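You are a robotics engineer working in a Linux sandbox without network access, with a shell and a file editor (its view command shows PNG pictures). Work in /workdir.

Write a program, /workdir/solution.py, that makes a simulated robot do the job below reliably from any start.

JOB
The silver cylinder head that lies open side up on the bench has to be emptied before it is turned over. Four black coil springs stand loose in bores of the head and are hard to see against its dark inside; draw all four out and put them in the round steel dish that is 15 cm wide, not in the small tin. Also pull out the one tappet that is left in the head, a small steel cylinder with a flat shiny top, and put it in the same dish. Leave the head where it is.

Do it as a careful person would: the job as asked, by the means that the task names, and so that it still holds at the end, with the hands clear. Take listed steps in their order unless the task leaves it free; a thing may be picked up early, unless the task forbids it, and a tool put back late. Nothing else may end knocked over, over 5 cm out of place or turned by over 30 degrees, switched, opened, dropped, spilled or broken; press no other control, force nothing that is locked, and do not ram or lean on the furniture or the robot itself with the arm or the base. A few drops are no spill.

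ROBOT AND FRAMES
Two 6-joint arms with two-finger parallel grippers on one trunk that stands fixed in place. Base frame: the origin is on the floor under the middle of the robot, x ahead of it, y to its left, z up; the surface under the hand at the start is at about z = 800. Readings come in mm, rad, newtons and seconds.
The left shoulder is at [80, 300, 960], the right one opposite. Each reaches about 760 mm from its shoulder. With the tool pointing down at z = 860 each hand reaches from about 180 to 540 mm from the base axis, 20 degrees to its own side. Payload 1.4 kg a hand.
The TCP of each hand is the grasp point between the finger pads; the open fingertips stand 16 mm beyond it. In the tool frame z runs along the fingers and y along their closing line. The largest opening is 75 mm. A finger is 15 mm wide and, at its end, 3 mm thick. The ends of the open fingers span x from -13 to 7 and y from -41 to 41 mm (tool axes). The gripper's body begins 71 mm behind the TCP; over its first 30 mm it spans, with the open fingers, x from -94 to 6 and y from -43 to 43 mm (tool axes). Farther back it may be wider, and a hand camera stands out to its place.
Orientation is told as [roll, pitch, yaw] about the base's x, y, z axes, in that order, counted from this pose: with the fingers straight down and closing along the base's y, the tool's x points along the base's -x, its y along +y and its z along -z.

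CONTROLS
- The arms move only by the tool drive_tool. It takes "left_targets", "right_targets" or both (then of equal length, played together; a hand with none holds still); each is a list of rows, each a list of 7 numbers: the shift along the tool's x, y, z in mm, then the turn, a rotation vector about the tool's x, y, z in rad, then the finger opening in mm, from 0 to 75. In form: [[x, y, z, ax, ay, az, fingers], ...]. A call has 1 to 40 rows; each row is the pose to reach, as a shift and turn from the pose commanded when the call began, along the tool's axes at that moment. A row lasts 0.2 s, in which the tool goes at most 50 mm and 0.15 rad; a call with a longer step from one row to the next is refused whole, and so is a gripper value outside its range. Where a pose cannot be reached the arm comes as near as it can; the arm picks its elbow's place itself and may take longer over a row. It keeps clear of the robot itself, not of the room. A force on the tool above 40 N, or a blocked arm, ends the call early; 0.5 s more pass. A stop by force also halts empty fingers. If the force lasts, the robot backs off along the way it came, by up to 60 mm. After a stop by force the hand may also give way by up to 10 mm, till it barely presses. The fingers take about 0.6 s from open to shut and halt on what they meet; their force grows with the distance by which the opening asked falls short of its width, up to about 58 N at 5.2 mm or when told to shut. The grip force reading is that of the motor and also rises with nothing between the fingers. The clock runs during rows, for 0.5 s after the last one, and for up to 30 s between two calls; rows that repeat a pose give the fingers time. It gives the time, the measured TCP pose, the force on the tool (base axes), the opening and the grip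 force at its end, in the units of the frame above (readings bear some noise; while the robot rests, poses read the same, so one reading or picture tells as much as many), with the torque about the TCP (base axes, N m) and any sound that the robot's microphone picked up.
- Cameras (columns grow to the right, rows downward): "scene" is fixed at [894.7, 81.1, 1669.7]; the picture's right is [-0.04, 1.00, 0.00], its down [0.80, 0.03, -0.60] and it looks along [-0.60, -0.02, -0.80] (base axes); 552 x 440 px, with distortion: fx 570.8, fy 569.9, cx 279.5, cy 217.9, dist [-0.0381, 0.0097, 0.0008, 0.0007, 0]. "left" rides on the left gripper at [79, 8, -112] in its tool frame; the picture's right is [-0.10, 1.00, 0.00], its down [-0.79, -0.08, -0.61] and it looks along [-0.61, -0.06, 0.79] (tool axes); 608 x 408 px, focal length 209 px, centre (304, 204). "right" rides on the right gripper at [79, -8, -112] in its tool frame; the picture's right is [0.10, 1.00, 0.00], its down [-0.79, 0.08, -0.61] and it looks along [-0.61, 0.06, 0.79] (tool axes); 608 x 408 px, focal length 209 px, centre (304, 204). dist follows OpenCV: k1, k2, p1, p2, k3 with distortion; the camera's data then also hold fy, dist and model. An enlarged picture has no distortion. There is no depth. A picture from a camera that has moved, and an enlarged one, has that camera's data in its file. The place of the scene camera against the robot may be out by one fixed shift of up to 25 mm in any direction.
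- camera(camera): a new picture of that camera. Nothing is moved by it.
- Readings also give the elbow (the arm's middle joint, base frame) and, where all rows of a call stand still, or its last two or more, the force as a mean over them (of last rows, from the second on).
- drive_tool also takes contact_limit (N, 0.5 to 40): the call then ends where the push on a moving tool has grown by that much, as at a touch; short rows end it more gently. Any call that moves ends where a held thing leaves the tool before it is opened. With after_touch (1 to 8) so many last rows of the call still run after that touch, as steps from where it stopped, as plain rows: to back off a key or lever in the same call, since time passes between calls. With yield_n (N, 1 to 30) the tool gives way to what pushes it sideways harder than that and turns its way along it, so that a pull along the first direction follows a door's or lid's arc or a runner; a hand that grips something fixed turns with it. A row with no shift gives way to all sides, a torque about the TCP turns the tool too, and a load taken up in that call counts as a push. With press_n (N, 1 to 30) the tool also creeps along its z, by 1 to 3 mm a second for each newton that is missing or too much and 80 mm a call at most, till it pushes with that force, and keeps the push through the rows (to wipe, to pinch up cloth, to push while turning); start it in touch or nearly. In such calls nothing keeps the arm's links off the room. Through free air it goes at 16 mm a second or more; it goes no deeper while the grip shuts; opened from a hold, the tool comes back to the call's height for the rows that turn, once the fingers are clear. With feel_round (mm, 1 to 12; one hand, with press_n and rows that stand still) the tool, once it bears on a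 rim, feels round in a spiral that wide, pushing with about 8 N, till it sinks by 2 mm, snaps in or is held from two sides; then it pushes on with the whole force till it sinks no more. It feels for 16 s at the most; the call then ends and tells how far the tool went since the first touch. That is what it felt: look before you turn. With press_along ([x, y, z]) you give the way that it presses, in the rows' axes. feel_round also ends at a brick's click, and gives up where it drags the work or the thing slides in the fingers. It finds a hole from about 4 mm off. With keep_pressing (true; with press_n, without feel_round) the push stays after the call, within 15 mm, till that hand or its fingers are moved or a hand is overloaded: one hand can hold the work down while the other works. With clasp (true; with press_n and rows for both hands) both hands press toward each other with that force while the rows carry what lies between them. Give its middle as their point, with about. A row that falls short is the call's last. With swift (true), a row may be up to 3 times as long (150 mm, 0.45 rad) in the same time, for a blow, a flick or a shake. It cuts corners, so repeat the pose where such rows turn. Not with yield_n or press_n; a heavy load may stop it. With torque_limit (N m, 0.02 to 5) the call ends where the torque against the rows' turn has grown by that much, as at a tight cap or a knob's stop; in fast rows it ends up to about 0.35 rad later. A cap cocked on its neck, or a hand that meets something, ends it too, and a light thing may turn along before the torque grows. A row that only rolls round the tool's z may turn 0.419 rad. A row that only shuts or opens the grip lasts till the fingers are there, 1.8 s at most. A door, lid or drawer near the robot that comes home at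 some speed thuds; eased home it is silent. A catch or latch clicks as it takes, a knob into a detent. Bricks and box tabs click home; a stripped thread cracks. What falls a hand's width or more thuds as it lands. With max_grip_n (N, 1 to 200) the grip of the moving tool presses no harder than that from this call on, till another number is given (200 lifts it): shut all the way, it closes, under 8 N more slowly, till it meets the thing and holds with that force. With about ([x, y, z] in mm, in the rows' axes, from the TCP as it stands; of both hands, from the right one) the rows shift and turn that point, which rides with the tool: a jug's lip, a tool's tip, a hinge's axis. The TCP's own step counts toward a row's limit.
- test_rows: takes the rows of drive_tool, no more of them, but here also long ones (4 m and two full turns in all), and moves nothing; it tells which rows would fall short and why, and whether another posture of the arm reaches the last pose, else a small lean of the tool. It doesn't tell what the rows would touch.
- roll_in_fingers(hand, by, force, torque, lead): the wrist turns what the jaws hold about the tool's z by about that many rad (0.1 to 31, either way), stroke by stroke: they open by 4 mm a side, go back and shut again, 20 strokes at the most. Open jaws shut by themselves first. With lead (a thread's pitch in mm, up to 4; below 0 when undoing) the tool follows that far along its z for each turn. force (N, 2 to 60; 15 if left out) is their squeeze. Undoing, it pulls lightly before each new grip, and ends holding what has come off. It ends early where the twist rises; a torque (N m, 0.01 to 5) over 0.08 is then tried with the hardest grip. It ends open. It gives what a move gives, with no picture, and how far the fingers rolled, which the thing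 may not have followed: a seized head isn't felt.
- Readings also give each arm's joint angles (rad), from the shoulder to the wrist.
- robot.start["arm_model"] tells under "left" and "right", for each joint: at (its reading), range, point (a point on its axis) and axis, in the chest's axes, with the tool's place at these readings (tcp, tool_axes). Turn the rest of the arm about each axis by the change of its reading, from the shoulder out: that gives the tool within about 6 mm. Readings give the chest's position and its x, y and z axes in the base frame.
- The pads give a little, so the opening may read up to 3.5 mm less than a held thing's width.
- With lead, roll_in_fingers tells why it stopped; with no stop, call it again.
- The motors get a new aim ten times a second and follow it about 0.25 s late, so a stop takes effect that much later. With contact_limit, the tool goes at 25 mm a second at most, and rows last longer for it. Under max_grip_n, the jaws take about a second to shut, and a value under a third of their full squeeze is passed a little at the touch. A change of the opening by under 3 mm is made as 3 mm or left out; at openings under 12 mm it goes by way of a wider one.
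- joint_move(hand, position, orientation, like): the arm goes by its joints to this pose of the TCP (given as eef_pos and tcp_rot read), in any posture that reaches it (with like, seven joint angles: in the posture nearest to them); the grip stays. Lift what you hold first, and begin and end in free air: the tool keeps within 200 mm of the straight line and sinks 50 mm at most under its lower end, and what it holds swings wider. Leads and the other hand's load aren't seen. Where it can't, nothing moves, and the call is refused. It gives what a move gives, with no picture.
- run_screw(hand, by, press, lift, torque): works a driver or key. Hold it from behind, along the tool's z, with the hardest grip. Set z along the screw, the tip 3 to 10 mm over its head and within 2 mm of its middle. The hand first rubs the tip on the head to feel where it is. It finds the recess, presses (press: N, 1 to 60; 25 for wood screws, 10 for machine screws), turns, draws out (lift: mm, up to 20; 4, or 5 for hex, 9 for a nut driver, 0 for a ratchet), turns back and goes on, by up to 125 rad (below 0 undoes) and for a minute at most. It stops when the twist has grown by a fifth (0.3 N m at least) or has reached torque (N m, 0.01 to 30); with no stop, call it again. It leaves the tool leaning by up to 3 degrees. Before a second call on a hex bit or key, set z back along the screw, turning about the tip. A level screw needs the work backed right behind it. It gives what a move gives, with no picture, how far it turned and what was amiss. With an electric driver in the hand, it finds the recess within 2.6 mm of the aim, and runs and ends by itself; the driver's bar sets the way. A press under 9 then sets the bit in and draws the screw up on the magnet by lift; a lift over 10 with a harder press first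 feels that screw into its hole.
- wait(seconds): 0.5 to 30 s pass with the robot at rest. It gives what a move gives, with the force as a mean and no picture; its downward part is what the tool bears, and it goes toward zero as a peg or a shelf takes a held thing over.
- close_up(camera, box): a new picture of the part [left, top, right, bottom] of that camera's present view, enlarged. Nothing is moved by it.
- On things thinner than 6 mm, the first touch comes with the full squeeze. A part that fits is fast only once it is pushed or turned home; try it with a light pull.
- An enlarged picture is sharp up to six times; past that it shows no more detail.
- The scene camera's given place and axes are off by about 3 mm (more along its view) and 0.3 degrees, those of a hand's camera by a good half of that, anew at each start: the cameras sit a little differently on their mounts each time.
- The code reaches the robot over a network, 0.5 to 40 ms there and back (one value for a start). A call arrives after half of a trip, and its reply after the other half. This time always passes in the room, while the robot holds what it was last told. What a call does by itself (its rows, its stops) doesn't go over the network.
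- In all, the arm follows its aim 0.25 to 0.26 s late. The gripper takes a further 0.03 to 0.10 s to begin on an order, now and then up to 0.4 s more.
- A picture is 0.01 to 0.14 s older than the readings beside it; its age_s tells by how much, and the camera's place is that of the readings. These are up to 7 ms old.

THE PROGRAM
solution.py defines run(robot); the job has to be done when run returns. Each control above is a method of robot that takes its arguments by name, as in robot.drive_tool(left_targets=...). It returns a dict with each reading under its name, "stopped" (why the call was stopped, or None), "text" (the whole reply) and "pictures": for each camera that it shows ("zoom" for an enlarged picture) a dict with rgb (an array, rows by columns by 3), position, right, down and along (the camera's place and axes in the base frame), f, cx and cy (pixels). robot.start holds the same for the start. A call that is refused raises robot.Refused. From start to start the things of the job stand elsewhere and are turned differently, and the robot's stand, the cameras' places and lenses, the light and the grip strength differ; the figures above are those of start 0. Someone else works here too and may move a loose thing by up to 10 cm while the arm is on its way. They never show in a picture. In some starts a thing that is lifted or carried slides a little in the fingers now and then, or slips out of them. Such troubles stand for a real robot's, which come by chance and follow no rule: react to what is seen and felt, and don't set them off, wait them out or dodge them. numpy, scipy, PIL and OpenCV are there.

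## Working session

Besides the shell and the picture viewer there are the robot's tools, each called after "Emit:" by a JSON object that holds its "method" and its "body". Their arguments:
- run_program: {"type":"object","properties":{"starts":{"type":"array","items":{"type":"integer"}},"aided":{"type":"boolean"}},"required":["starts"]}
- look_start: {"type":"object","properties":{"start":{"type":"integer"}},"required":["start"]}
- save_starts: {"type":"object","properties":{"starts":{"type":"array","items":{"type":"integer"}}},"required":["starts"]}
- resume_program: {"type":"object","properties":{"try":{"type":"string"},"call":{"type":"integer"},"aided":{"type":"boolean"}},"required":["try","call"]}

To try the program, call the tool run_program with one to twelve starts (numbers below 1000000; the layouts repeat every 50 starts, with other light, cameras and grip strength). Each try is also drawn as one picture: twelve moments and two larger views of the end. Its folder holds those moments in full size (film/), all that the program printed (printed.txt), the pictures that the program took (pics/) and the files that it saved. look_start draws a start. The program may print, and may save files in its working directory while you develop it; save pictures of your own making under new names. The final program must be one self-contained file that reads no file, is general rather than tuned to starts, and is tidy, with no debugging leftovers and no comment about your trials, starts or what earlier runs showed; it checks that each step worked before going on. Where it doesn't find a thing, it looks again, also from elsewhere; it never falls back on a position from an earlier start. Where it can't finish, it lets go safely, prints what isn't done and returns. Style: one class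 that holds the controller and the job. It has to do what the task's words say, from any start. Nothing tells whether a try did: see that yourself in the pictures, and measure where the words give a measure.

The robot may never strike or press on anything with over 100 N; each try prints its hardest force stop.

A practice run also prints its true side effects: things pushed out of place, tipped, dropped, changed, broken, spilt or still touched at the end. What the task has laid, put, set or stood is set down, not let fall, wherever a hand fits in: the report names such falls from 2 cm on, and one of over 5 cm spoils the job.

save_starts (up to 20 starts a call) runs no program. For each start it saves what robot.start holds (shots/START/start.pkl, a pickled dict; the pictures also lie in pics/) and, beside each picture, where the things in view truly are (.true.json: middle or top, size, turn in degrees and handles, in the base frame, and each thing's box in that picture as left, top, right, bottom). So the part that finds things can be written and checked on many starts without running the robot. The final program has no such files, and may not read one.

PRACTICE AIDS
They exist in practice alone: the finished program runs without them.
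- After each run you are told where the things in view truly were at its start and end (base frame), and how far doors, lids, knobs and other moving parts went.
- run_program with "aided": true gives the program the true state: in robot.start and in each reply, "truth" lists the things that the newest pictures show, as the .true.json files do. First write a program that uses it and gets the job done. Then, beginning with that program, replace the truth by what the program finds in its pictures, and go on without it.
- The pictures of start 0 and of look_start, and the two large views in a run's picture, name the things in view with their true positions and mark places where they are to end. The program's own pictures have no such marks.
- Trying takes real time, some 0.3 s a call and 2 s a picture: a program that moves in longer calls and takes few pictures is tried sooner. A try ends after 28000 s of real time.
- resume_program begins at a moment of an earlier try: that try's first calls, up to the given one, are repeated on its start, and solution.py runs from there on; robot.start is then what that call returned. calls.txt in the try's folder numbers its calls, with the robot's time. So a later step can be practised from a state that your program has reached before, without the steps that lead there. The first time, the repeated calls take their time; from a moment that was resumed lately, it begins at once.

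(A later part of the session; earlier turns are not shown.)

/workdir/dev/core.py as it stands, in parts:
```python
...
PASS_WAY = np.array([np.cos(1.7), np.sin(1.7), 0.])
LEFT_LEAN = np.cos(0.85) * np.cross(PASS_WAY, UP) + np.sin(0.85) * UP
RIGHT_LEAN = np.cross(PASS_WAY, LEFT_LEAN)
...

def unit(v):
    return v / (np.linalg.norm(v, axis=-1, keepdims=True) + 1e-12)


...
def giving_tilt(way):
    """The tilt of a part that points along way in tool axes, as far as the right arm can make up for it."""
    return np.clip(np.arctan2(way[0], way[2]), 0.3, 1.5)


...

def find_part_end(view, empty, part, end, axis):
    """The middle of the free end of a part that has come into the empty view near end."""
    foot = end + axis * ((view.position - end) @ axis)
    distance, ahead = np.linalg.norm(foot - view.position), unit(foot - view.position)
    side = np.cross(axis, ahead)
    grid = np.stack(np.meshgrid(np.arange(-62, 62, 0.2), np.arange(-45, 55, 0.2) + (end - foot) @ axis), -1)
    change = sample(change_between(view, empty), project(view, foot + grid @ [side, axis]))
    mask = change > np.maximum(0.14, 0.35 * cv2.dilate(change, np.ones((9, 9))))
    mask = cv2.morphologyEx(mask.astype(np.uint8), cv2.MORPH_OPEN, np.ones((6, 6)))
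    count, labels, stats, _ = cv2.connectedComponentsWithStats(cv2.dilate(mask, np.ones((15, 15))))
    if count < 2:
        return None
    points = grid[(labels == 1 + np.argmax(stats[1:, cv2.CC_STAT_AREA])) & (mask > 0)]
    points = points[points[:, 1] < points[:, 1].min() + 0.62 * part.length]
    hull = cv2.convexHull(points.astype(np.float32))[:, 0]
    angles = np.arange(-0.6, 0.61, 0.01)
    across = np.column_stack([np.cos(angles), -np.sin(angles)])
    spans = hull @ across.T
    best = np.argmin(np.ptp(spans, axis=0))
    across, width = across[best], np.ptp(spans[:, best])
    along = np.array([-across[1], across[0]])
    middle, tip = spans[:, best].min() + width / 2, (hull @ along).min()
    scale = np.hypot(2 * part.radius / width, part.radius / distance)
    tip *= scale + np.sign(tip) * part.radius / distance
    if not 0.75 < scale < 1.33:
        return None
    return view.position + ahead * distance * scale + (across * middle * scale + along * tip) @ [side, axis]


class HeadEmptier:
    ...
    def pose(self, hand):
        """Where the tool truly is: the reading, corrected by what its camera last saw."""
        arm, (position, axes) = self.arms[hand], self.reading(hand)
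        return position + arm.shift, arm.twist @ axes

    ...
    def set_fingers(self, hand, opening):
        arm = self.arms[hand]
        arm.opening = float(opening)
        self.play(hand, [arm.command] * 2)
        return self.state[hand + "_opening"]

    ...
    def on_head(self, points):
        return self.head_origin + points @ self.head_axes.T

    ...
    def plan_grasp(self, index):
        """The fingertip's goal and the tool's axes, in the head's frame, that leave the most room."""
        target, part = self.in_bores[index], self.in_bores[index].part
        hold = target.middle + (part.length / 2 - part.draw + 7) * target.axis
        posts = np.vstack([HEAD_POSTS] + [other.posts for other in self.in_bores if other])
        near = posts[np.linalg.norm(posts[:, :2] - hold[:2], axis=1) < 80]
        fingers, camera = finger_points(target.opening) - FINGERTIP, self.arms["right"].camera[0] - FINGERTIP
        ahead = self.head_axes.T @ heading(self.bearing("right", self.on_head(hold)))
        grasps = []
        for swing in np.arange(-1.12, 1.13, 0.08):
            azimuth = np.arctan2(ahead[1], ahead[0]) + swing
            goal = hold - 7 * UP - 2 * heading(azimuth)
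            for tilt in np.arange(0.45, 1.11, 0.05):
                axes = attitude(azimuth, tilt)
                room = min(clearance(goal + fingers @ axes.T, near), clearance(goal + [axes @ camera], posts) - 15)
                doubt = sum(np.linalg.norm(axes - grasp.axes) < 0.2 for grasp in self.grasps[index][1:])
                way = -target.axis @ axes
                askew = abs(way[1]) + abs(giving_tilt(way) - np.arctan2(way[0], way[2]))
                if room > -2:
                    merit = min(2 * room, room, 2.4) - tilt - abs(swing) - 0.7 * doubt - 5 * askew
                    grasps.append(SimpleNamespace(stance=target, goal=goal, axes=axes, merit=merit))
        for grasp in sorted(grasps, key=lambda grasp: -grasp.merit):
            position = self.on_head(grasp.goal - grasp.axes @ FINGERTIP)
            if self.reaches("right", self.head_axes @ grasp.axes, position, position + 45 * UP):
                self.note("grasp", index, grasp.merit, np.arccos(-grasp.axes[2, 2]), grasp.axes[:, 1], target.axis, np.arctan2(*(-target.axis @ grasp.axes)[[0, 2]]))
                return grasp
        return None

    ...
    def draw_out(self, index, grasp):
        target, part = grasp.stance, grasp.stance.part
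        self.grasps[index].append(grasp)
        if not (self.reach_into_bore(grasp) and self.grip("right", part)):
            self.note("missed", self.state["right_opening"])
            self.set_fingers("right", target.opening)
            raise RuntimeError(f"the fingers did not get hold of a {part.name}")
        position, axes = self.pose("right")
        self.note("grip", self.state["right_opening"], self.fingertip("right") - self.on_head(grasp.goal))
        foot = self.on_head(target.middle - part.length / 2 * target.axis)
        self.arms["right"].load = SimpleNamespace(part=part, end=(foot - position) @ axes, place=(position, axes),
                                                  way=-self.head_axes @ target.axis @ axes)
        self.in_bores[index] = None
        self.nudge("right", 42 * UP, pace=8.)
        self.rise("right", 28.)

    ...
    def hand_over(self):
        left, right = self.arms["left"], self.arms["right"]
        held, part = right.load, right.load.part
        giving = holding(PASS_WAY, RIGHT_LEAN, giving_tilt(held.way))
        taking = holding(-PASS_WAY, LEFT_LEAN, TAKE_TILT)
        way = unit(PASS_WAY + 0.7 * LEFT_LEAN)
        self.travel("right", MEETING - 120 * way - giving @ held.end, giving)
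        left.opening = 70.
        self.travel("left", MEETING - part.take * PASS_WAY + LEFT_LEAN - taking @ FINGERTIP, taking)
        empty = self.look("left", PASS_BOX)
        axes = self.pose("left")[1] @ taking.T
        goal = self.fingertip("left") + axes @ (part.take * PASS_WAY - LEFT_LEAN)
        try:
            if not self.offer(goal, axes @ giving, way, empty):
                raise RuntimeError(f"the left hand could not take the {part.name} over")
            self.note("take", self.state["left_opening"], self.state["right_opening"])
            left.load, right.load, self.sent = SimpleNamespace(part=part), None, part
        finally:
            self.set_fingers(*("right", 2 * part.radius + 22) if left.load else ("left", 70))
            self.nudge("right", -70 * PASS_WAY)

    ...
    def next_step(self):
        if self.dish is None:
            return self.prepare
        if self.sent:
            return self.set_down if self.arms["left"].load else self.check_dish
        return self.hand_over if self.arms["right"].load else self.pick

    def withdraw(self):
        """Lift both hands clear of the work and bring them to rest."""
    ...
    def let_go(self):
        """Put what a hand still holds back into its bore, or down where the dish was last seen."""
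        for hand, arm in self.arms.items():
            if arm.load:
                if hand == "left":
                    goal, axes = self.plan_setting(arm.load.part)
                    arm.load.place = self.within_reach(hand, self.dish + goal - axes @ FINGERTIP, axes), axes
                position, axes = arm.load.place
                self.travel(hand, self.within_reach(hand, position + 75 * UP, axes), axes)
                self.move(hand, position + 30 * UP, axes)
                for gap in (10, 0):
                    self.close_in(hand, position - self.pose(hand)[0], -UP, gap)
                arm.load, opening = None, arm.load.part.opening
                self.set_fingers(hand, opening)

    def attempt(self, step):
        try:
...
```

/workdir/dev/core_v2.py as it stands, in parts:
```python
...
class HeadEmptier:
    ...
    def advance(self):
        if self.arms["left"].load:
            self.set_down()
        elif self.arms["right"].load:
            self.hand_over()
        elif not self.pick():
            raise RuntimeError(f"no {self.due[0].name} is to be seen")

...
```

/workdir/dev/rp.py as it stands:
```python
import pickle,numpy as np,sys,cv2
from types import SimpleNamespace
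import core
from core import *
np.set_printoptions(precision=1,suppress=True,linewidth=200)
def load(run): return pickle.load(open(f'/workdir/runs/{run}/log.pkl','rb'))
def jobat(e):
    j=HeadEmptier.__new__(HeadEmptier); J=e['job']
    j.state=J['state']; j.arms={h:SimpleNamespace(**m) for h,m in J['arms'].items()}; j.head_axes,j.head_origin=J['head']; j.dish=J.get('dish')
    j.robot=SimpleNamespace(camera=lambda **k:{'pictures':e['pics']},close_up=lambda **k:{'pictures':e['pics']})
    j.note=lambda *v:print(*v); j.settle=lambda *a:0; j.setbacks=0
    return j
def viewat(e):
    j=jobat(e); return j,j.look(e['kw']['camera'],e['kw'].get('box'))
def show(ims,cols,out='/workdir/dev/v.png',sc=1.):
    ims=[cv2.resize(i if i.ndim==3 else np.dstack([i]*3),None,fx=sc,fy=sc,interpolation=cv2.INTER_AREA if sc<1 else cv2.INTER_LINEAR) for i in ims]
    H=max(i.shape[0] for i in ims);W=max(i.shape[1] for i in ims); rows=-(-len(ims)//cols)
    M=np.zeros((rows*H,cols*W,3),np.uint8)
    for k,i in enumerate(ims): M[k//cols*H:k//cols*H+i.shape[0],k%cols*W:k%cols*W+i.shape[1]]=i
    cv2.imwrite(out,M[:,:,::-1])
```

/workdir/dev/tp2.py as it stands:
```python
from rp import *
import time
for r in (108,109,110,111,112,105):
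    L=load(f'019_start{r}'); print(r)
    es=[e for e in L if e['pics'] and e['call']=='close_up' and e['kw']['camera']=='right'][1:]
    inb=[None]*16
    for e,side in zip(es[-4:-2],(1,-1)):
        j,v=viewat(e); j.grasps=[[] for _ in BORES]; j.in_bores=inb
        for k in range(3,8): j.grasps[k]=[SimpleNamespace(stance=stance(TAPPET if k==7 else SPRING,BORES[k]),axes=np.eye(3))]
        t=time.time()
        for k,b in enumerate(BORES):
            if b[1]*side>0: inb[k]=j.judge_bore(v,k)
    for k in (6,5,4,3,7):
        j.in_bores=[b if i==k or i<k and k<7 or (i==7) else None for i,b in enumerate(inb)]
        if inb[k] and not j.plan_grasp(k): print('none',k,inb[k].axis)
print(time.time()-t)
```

```bash
cd /workdir; for r in 113 114 115; do echo == $r; grep -E "DROP|TROUBLE|TRUTH|grasp|grip|missed|no head|offer|TEXT|take " runs/020_start$r/notes.txt | cut -c1-150 | awk '/could not take/{c++} c<1' | grep -vE "offer \[" | head -44; done
```

```text
== 113
20 t=48.8 TRUTH [([-5, -26, 36], 0), ([-5, 28, 36], 0), ([-5, 62, 36], 0), ([-5, 114, 36], 0), ([-6, 149, 27], 0)]
20 t=48.8 grasp 6 1.82 0.50 [-0.36  0.93  0.  ] [0. 0. 1.] 0.50
35 t=63.5 grip 22.90 [-0.97  0.32  0.67]
38 t=66.3 DROP 25.13 [ 5.3  2.2 -0.7]
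39 t=67.4 TROUBLE test drop
51 t=85.7 TRUTH [([-5, -26, 36], 0), ([-5, 28, 36], 0), ([-5, 62, 36], 0), ([-15, 112, 39], 55), ([-6, 149, 27], 0)]
51 t=85.7 grasp 6 -8.10 0.95 [-0.05  1.    0.  ] [-0.88 -0.24  0.41] -0.19
66 t=104.6 missed 31.10
67 t=105.5 TROUBLE the fingers did not get hold of a spring
80 t=121.5 TRUTH [([-5, -26, 36], 0), ([-5, 28, 36], 0), ([-5, 62, 36], 0), ([-15, 112, 39], 57), ([-6, 149, 27], 0)]
80 t=121.5 grasp 6 -6.18 1.10 [-0.13  0.99  0.  ] [-0.79 -0.21  0.58] 0.15
90 t=134.7 no head 65.51 0.16
90 t=134.7 TROUBLE the cylinder head is not where it was
102 t=149.4 TRUTH [([-5, -26, 36], 0), ([-5, 28, 36], 0), ([-5, 62, 36], 0), ([-15, 112, 39], 57), ([-6, 149, 27], 0)]
102 t=149.4 grasp 6 -2.04 0.50 [-0.7   0.72  0.  ] [-0.5  -0.14  0.85] 0.01
117 t=165.3 missed 0.00
118 t=166.4 TROUBLE the fingers did not get hold of a spring
130 t=183.1 TRUTH [([-5, -26, 36], 0), ([-5, 28, 36], 0), ([-5, 62, 36], 0), ([-14, 112, 39], 54), ([-6, 149, 27], 0)]
130 t=183.1 grasp 6 -2.22 0.65 [-0.7   0.72  0.  ] [-0.5  -0.14  0.85] 0.16
145 t=199.7 grip 22.60 [1.7 1.3 4.8]
164 t=229.4 take 21.50 21.50
190 t=273.2 TRUTH [([-5, -26, 36], 0), ([-5, 28, 36], 0), ([-5, 62, 36], 0), ([-6, 149, 27], 0)]
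190 t=273.2 grasp 5 1.37 0.55 [-0.74  0.68  0.  ] [0. 0. 1.] 0.55
205 t=289.5 grip 21.50 [ 0.25  0.4  -1.12]
210 t=293.6 DROP 16.46 [-4.9 -1.2 -5.6]
211 t=294.7 TROUBLE test drop
224 t=315.8 TRUTH [([-5, -26, 36], 0), ([-5, 28, 36], 0), ([2, 64, 39], 44), ([-6, 149, 27], 0)]
224 t=315.8 grasp 5 -2.70 0.90 [-0.62  0.79  0.  ] [0.66 0.18 0.73] 1.61
240 t=335.4 grip 21.80 [-0.4  4.4  2.5]
249 t=357.8 offer False False
252 t=360.1 offer False False
255 t=362.0 offer False False
== 114
20 t=49.4 TRUTH [([-5, -26, 36], 0), ([-5, 28, 36], 0), ([-5, 62, 36], 0), ([-5, 114, 36], 0), ([-6, 149, 27], 0)]
20 t=49.4 grasp 6 1.80 0.60 [-0.34  0.94  0.  ] [0. 0. 1.] 0.60
35 t=64.0 grip 23.00 [-0.03  0.49 -0.75]
39 t=67.4 DROP 28.15 [6.3 2.5 3.6]
40 t=69.0 TROUBLE test drop
52 t=86.8 TRUTH [([-5, -26, 36], 0), ([-5, 28, 36], 0), ([-5, 62, 36], 0), ([-14, 112, 39], 66), ([-6, 149, 27], 0)]
52 t=86.8 grasp 6 -7.90 0.95 [-0.11  0.99  0.  ] [-0.88 -0.24  0.41] -0.20
67 t=105.4 missed 31.00
68 t=106.3 TROUBLE the fingers did not get hold of a spring
80 t=120.4 TRUTH [([-5, -26, 36], 0), ([-5, 28, 36], 0), ([-5, 62, 36], 0), ([-14, 112, 39], 66), ([-6, 149, 27], 0)]
80 t=120.4 grasp 6 -5.98 0.85 [0.43 0.9  0.  ] [-0.66 -0.18  0.73] 0.23
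96 t=138.1 missed 0.00
97 t=139.2 TROUBLE the fingers did not get hold of a spring
109 t=155.2 TRUTH [([-5, -26, 36], 0), ([-5, 28, 36], 0), ([-5, 62, 36], 0), ([-14, 111, 39], 48), ([-6, 149, 27], 0)]
109 t=155.2 grasp 6 -6.33 0.60 [-0.74  0.67  0.  ] [-0.66 -0.18  0.73] -0.06
125 t=172.0 grip 21.50 [7.9 1.5 5.5]
144 t=201.8 take 21.50 21.20
170 t=245.4 TRUTH [([-5, -26, 36], 0), ([-5, 28, 36], 0), ([-5, 62, 36], 0), ([-6, 149, 27], 0)]
170 t=245.4 grasp 5 1.32 0.65 [0.06 1.   0.  ] [0. 0. 1.] 0.65
186 t=261.5 grip 21.50 [-0.2  0.2 -2. ]
191 t=265.6 DROP 14.70 [-4.4  0.2 -6.2]
192 t=267.1 TROUBLE test drop
206 t=286.4 TRUTH [([-5, -26, 36], 0), ([-5, 28, 36], 0), ([2, 64, 39], 56), ([-6, 149, 27], 0)]
206 t=286.4 grasp 5 -5.14 0.85 [-0.79  0.61  0.  ] [0.7  0.41 0.58] 1.76
222 t=304.1 grip 22.20 [1.  2.7 2.8]
231 t=327.9 offer False False
234 t=330.1 offer False False
237 t=332.1 offer False False
== 115
22 t=52.0 TRUTH [([-5, -26, 36], 0), ([-5, 28, 36], 0), ([-5, 62, 36], 0), ([-5, 114, 36], 0), ([-6, 149, 27], 0)]
22 t=52.0 grasp 6 1.80 0.60 [-0.32  0.95  0.  ] [0. 0. 1.] 0.60
37 t=66.7 grip 23.10 [ 0.87  0.3  -0.18]
40 t=69.3 DROP 26.16 [5.8 1.1 7.4]
41 t=70.4 TROUBLE test drop
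53 t=88.9 TRUTH [([-5, -26, 36], 0), ([-5, 28, 36], 0), ([-5, 62, 36], 0), ([-14, 112, 39], 55), ([-6, 149, 27], 0)]
53 t=88.9 grasp 6 -7.99 0.95 [-0.09  1.    0.  ] [-0.88 -0.24  0.41] -0.19
68 t=107.3 missed 30.90
69 t=108.2 TROUBLE the fingers did not get hold of a spring
81 t=122.3 TRUTH [([-5, -26, 36], 0), ([-5, 28, 36], 0), ([-5, 62, 36], 0), ([-14, 112, 39], 52), ([-6, 149, 27], 0)]
81 t=122.3 grasp 6 -6.19 1.10 [-0.09  1.    0.  ] [-0.79 -0.21  0.58] 0.16
88 t=132.6 no head 79.65 0.19
88 t=132.6 TROUBLE the cylinder head is not where it was
100 t=146.9 TRUTH [([-5, -26, 36], 0), ([-5, 28, 36], 0), ([-5, 62, 36], 0), ([-14, 112, 39], 52), ([-6, 149, 27], 0)]
100 t=146.9 grasp 6 -6.89 1.10 [-0.09  1.    0.  ] [-0.79 -0.21  0.58] 0.16
107 t=157.2 no head 84.87 0.20
107 t=157.2 TROUBLE the cylinder head is not where it was
119 t=170.9 TRUTH [([-5, -26, 36], 0), ([-5, 28, 36], 0), ([-5, 62, 36], 0), ([-14, 112, 39], 52), ([-6, 149, 27], 0)]
119 t=170.9 grasp 6 -7.28 1.05 [0.07 1.   0.  ] [-0.79 -0.21  0.58] 0.13
129 t=183.4 no head 73.35 0.15
129 t=183.4 TROUBLE the cylinder head is not where it was
141 t=198.0 TRUTH [([-5, -26, 36], 0), ([-5, 28, 36], 0), ([-5, 62, 36], 0), ([-14, 112, 39], 52), ([-6, 149, 27], 0)]
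141 t=198.0 grasp 5 1.32 0.60 [0.24 0.97 0.  ] [0. 0. 1.] 0.60
156 t=213.1 grip 22.50 [-0.26  0.32  0.07]
175 t=243.3 take 22.20 22.50
201 t=286.2 TRUTH [([-5, -26, 36], 0), ([-5, 28, 36], 0), ([-14, 112, 39], 52), ([-6, 149, 27], 0)]
201 t=286.2 grasp 4 1.77 0.55 [-0.25  0.97  0.  ] [0. 0. 1.] 0.55
216 t=301.8 grip 22.80 [-0.09 -0.21 -0.54]
219 t=304.4 DROP 22.12 [ 6.3 -0.6  3.4]
220 t=305.5 TROUBLE test drop
234 t=324.8 TRUTH [([-5, -26, 36], 0), ([-14, 30, 39], 47), ([-14, 112, 39], 52), ([-6, 149, 27], 0)]
234 t=324.8 grasp 4 -1.14 0.90 [0.13 0.99 0.  ] [-0.59  0.34  0.73] 0.19
251 t=343.6 grip 21.60 [ 0.1 -3.6  0.1]
267 t=371.1 take 21.90 21.60
293 t=414.8 TRUTH [([-5, -26, 36], 0), ([-14, 112, 39], 52), ([-6, 149, 27], 0)]
298 t=420.0 TRUTH [([-5, -26, 36], 0), ([-14, 112, 39], 52), ([-6, 149, 27], 0)]
298 t=420.0 grasp 3 1.56 0.55 [0.01 1.   0.  ] [0. 0. 1.] 0.55
313 t=435.3 grip 21.60 [-0.35  0.25 -1.48]
317 t=438.6 DROP 24.63 [5.9 0.  6.9]
318 t=440.1 TROUBLE test drop
332 t=459.8 TRUTH [([-14, -29, 38], 54), ([-14, 112, 39], 52), ([-6, 149, 27], 0)]
337 t=465.2 TRUTH [([-14, -29, 38], 54), ([-14, 112, 39], 52), ([-6, 149, 27], 0)]
337 t=465.2 grasp 3 -4.26 0.50 [-0.06  1.    0.  ] [-0.88 -0.24  0.41] -0.64
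352 t=480.8 grip 21.60 [-0.65  1.58  1.2 ]
```

```bash
cd /workdir/dev; cat > vh.py <<'E'
from rp import *
ims=[]
for run,ns in (('020_start113',(246,249,252,255)),('020_start114',(228,231,234,237)),('020_start115',None)):
    L=load(run)
    es=[e for e in L if e['pics'] and e['call']=='close_up' and e['kw']['camera']=='left' and e['kw']['box'][0]==179 and e['n']>=(ns[0]-1 if ns else 353)][:4]
    for e in es:
        im=e['pics']['zoom']['rgb'].copy(); cv2.putText(im,f"{run[-3:]} {e['n']}",(5,25),0,0.9,(255,0,0),2); ims.append(im)
show(ims,4,sc=.6)
E
python3 vh.py; grep -A12 "352 t=480.8" ../runs/020_start115/notes.txt | cut -c1-120
```

```text
352 t=480.8 grip 21.60 [-0.65  1.58  1.2 ]
361 t=501.6 offer False False
364 t=503.9 offer False False
367 t=505.9 offer False False
369 t=509.1 TROUBLE the left hand could not take the spring over
381 t=541.2 offer False False
384 t=543.5 offer False False
387 t=545.4 offer False False
389 t=548.6 TROUBLE the left hand could not take the spring over
401 t=580.9 offer False False
404 t=583.2 offer False False
407 t=585.1 offer False False
409 t=588.3 TROUBLE the left hand could not take the spring over
```

View /workdir/dev/v.png

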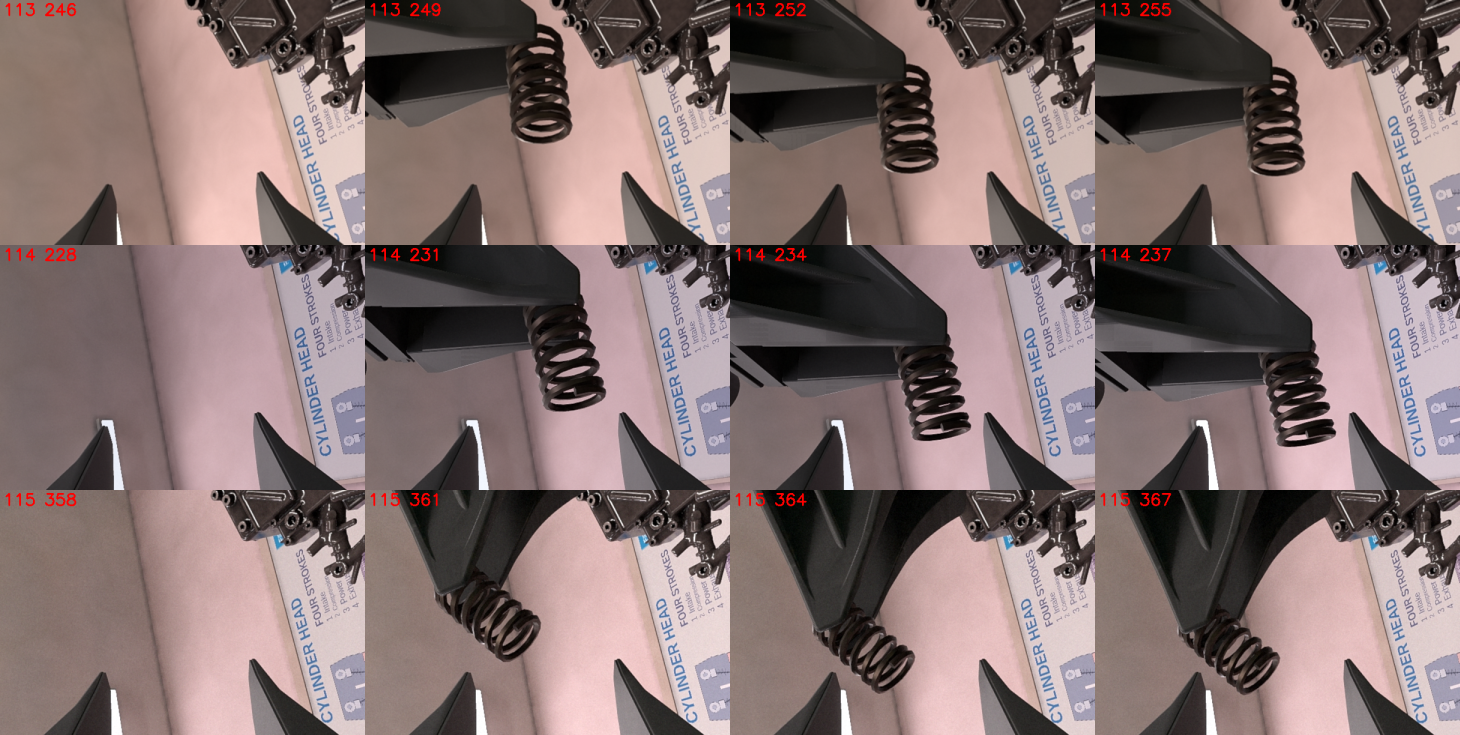

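```bash
cd /workdir/dev; python3 - <<'E'
s=open('core.py').read()
def rep(old,new):
    global s
    assert s.count(old)==1,(s.count(old),old)
    s=s.replace(old,new)
rep('''points[:, 1].min() + 0.62 * part.length]''','''points[:, 1].min() + STRIP(part)]''')
s=s.replace('def unit(v):','STRIP=lambda p: 16\ndef unit(v):',1)
open('core_t.py','w').write(s)
E
cat > tf.py <<'E'
from rp import *
import core_t,glob
res=[]
for f in sorted(glob.glob('/workdir/runs/017_*/log.pkl')+glob.glob('/workdir/runs/018_start107/log.pkl')+glob.glob('/workdir/runs/020_*/log.pkl')):
    run=f.split('/')[-2]; L=load(run); empty=None; prev=None; cnt=0
    for i,e in enumerate(L):
        if e['pics'] and e['call']=='close_up' and e['kw']['camera']=='left' and e['kw']['box'][0]==179:
            j,v=viewat(e)
            last=[x for x in L[:i] if x['call']=='drive_tool'][-1]
            if 'left_targets' in last['kw'] and len(last['kw']['left_targets'])>2: empty=v; off=np.zeros(3); cnt+=1; continue
            held=j.arms['right'].load
            if held is None or (run[:3]=='020' and cnt>3): continue
            p,a=j.pose('right'); end=p+a@held.end; o=[]
            for st in (lambda p:.62*p.length,lambda p:19 if p.length>30 else 15,lambda p:16):
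                core_t.STRIP=st; r=core_t.find_part_end(v,empty,held.part,end+off,-a@held.way)
                o.append(np.full(3,np.nan) if r is None else (r-end)@np.column_stack([PASS_WAY,LEFT_LEAN,RIGHT_LEAN]))
            if np.isfinite(o[2]).all(): off=np.column_stack([PASS_WAY,LEFT_LEAN,RIGHT_LEAN])@o[2]
            res.append((run,cnt,held.part.name,o))
            if run[:3]=='020': print(run,e['n'],*o)
for name in ('spring','tappet'):
    O=np.array([o for r,c,n,o in res if n==name and r[:3]!='020']); print(name,len(O),np.isnan(O[:,:,0]).sum(0))
    for k in (1,2): print(' diff',np.nanmean(O[:,k]-O[:,0],0),np.nanstd(O[:,k]-O[:,0],0),np.nanmax(np.abs(O[:,k]-O[:,0]),0))
    D=np.array([np.array(b[3])-np.array(a[3]) for a,b in zip(res,res[1:]) if a[:3]==b[:3] and a[2]==name and a[0][:3]!='020']); print(' step sd',np.nanstd(D,0).ravel())
E
python3 tf.py
```

```text
020_start113 154 [  1.8   4.7 -18.5] [  1.    6.7 -19.1] [  0.9   7.2 -19.2]
020_start113 157 [  1.6   1.8 -18.3] [  0.2   6.3 -17. ] [ -2.   14.3 -17.9]
020_start113 160 [  1.1   1.9 -17.3] [  0.3   5.8 -15.6] [ -1.6  15.3 -16.7]
020_start113 163 [  1.1   3.9 -17.5] [  0.5   6.8 -16.1] [ -1.1  15.  -16.9]
020_start113 249 [nan nan nan] [nan nan nan] [nan nan nan]
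020_start113 252 [nan nan nan] [nan nan nan] [nan nan nan]
020_start113 255 [nan nan nan] [nan nan nan] [nan nan nan]
020_start113 269 [nan nan nan] [nan nan nan] [nan nan nan]
020_start113 272 [nan nan nan] [nan nan nan] [nan nan nan]
020_start113 275 [nan nan nan] [nan nan nan] [nan nan nan]
020_start114 134 [ -1.9  -5.1 -14.3] [ -7.7  10.7 -13.8] [ -8.3  12.1 -14.1]
020_start114 137 [ -4.1  -4.3 -14.9] [ -5.8   1.7 -14.8] [ -6.    2.3 -14.9]
020_start114 140 [ -4.   -7.4 -15.4] [ -5.6   0.2 -15.3] [ -5.7   0.6 -15.3]
020_start114 143 [ -4.5  -6.4 -15.3] [ -5.9   0.6 -15.2] [ -5.9   0.6 -15.2]
020_start114 231 [nan nan nan] [nan nan nan] [nan nan nan]
020_start114 234 [nan nan nan] [nan nan nan] [nan nan nan]
020_start114 237 [nan nan nan] [nan nan nan] [nan nan nan]
020_start114 251 [nan nan nan] [nan nan nan] [nan nan nan]
020_start114 254 [nan nan nan] [nan nan nan] [nan nan nan]
020_start114 258 [nan nan nan] [nan nan nan] [nan nan nan]
020_start115 165 [-1.8 -5.6 -5.1] [-2.1 -4.9 -5.2] [-2.2 -4.8 -5.2]
020_start115 168 [-1.4 -5.1 -4.1] [-1.7 -3.7 -3.6] [-2.4 -1.9 -4.1]
020_start115 171 [-0.9 -7.  -3.8] [-0.9 -5.2 -2.7] [-1.3 -3.9 -3.1]
020_start115 174 [-0.7 -7.  -3.6] [-0.7 -5.2 -2.6] [-1.  -4.4 -2.8]
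020_start115 260 [ 0.3  0.5 -8.3] [-1.6  5.5 -8.2] [-2.6  9.  -8.2]
020_start115 263 [ 0.3 -1.3 -7.8] [-0.3  0.9 -6.9] [-1.6  6.5 -7.6]
020_start115 266 [-0.1 -0.7 -7.8] [-0.6  1.5 -6.9] [-1.6  6.8 -7.6]
020_start115 361 [nan nan nan] [nan nan nan] [nan nan nan]
020_start115 364 [nan nan nan] [nan nan nan] [ 4.9 -7.1 -9.1]
020_start115 367 [nan nan nan] [ 4.7 -6.6 -9.2] [ 4.7 -6.6 -9.2]
spring 105 [2 2 2]
 diff [-0.2  0.8  0.3] [0.3 1.2 0.5] [1.  4.5 2. ]
 diff [-0.4  1.4  0.2] [0.5 2.1 0.4] [1.9 8.  2. ]
 step sd [0.9 2.2 0.6 1.  3.2 1.  1.1 3.5 0.9]
tappet 24 [1 1 1]
 diff [0. 0. 0.] [0. 0. 0.] [0. 0. 0.]
 diff [-0.2 -0.5  0.6] [0.9 1.  2.1] [2.2 3.5 6.1]
 step sd [1.3 1.2 3.3 1.3 1.2 3.3 0.6 1.2 1.7]
```

```bash
cd /workdir/dev; cp core.py core_t.py; python3 - <<'E'
s=open('core.py').read()
def rep(old,new):
    global s
    assert s.count(old)==1,(s.count(old),old)
    s=s.replace(old,new)
def between(a,b): return s[s.index(a):s.index(b)]
rep('''def find_part_end(''','''def narrowest(points):
    """The least width of nearly upright points, their middle and lower end, and the ways across and along them."""
    hull = cv2.convexHull(points.astype(np.float32))[:, 0]
    angles = np.arange(-0.6, 0.61, 0.01)
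    across = np.column_stack([np.cos(angles), -np.sin(angles)])
    across = across[np.argmin(np.ptp(hull @ across.T, axis=0))]
    along = np.array([-across[1], across[0]])
    width = np.ptp(hull @ across)
    return width, (hull @ across).min() + width / 2, (hull @ along).min(), across, along


def find_part_end(''')
rep(between('''    points = points[points[:, 1] < points[:, 1].min() + 0.62''','''    scale = np.hypot('''),'''    heights = points[:, 1] - points[:, 1].min()
    ends = [narrowest(points[heights < min(length, 0.62 * part.length)]) for length in (27, 21, 16)]
    width, middle, tip, across, along = next(end for end in ends if end[0] < 1.15 * ends[-1][0])
''')
rep('0.3, 1.5)','0.3, 1.2)')
rep(between('''                way = -target.axis @ axes''','''                    grasps.append(Simple'''),'''                way = -target.axis @ axes
                askew = abs(giving_tilt(way) - np.arctan2(way[0], way[2]))
                if room > -2 and askew < 0.5:
                    merit = min(3 * room, room, 2.4) - tilt - abs(swing) - 0.7 * doubt - 4 * askew - 2 * abs(way[1])
''')
rep('''SimpleNamespace(stance=target, goal=goal, axes=axes, merit=merit)''','''SimpleNamespace(stance=target, hold=hold, goal=goal, axes=axes, merit=merit)''')
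rep(between('''        foot = self.on_head(target.middle''','''        self.in_bores[index] = None'''),'''        way = unit(-self.head_axes @ target.axis @ axes * [1, 0, 1])
        end = (self.on_head(grasp.hold) - position) @ axes * [1, 0, 1] + (part.length - part.draw + 7) * way
        self.arms["right"].load = SimpleNamespace(part=part, end=end, way=way, place=(position, axes), offers=0)
''')
rep('''        held, part = right.load, right.load.part
''','''        held, part = right.load, right.load.part
        held.offers += 1
''')
rep('''        return self.hand_over if self.arms["right"].load else self.pick
''','''        if self.arms["right"].load:
            return self.hand_over if self.arms["right"].load.offers < 3 else self.let_go
        return self.pick
''')
rep('''                self.set_fingers(hand, opening)
''','''                self.set_fingers(hand, opening)
                self.withdraw()
''')
open('core.py','w').write(s)
E
cat > tf.py <<'E'
from rp import *
import core_t,glob
res=[]
for f in sorted(glob.glob('/workdir/runs/01[4567]_*/log.pkl')):
    run=f.split('/')[-2]; L=load(run); empty=None; prev=None; cnt=0
    for i,e in enumerate(L):
        if e['pics'] and e['call']=='close_up' and e['kw']['camera']=='left' and e['kw']['box'][0] in (179,184):
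            j,v=viewat(e)
            last=[x for x in L[:i] if x['call']=='drive_tool'][-1]
            if 'left_targets' in last['kw'] and len(last['kw']['left_targets'])>2: empty=v; off=np.zeros(3); cnt+=1; continue
            held=j.arms['right'].load
            if held is None or cnt>5: continue
            p,a=j.pose('right'); end=p+a@held.end; o=[]
            for fn in (core_t.find_part_end,find_part_end):
                r=fn(v,empty,held.part,end+off,-a@held.way)
                o.append(np.full(3,np.nan) if r is None else (r-end)@np.column_stack([PASS_WAY,LEFT_LEAN,RIGHT_LEAN]))
            if np.isfinite(o[1]).all() and run[:3]=='017': off=np.column_stack([PASS_WAY,LEFT_LEAN,RIGHT_LEAN])@o[1]
            t=np.arctan2(held.way[0],held.way[2]); res.append(t)
            if not np.allclose(o[0],o[1]) or t>0.93: print(run,e['n'],held.part.name,round(t,2),*o)
print(len(res),np.percentile(res,[0,50,90,100]))
E
python3 tf.py | grep -v "016_start58\|015_start58" | tail -50; python3 tp2.py | grep -v "0. 0. 1." | cut -c1-130
```

```text
014_start66 79 spring 0.55 [nan nan nan] [nan nan nan]
014_start66 81 spring 0.55 [ 10.3 -23.9   1. ] [-1.2  1.   2.2]
014_start66 125 spring 0.46 [nan nan nan] [nan nan nan]
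014_start66 127 spring 0.46 [ 10.5 -24.2   1.2] [-1.2  0.8  2.8]
014_start66 174 spring 0.46 [nan nan nan] [nan nan nan]
014_start66 176 spring 0.46 [  9.3 -22.4   1.1] [-1.7  0.8  2.6]
014_start78 77 spring 0.53 [nan nan nan] [nan nan nan]
014_start78 123 spring 0.44 [nan nan nan] [nan nan nan]
014_start78 171 spring 0.45 [nan nan nan] [nan nan nan]
014_start78 217 tappet 0.7 [nan nan nan] [nan nan nan]
015_start56 79 spring 0.74 [nan nan nan] [nan nan nan]
015_start56 177 spring 0.53 [nan nan nan] [nan nan nan]
015_start56 224 tappet 0.81 [nan nan nan] [nan nan nan]
015_start68 226 tappet 0.69 [nan nan nan] [nan nan nan]
017_start106 106 spring 0.74 [nan nan nan] [nan nan nan]
017_start106 235 spring 0.54 [nan nan nan] [nan nan nan]
017_start106 300 tappet 0.79 [nan nan nan] [nan nan nan]
627 [0.4 0.5 0.7 0.8]
108
grasp 5 0.3588894932368999 0.8999999999999999 [0. 1. 0.] [-0.7 -0.2  0.7] 0.17046300787077556
grasp 3 1.314547328316255 0.8499999999999999 [-0.2  1.   0. ] [-0.5 -0.1  0.9] 0.30116305529227655
109
grasp 6 -4.738938491536652 0.4999999999999999 [-0.7  0.7  0. ] [-0.7 -0.2  0.7] -0.1790353915570086
110
grasp 6 -7.596478004132215 1.0999999999999999 [-0.1  1.   0. ] [-0.8 -0.2  0.6] 0.1537332173348861
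grasp 5 -6.300287855054803 0.9499999999999998 [0. 1. 0.] [0.7 0.  0.7] 1.6994595843141105
none 4 [0.9 0.2 0.4]
grasp 3 -1.5930203576575124 0.75 [0. 1. 0.] [-0.8 -0.2  0.6] -0.17928366356089587
111
grasp 4 0.3108359883043314 0.45000000000000007 [-0.2  1.   0. ] [0.9 0.2 0.4] 1.5999126311507692
112
grasp 6 1.72456095125679 0.45000000000000007 [-0.3  1.   0. ] [0.7 0.2 0.7] 1.1994247731611778
grasp 5 -2.8326649791471414 0.75 [-0.7  0.7  0. ] [0.7 0.2 0.7] 1.4328200200537187
grasp 4 0.9613394500659833 0.8499999999999999 [0.2 1.  0. ] [-0.5  0.1  0.9] 0.3024173469974393
grasp 3 -3.2606772422200008 0.45000000000000007 [-0.2  1.   0. ] [0.  0.5 0.9] 0.5845122953938092
105
grasp 5 -7.7400649828253725 1.0499999999999998 [-0.  1.  0.] [-0.8  0.2  0.6] 0.1181463722817745
grasp 4 -4.606940872163053 0.4999999999999999 [-0.7  0.7  0. ] [-0.7 -0.2  0.7] -0.17140559116950382
grasp 3 -6.784631706067352 0.8999999999999999 [0. 1. 0.] [-0.8 -0.5  0.4] -0.18873356380456344
1.6809954643249512
```

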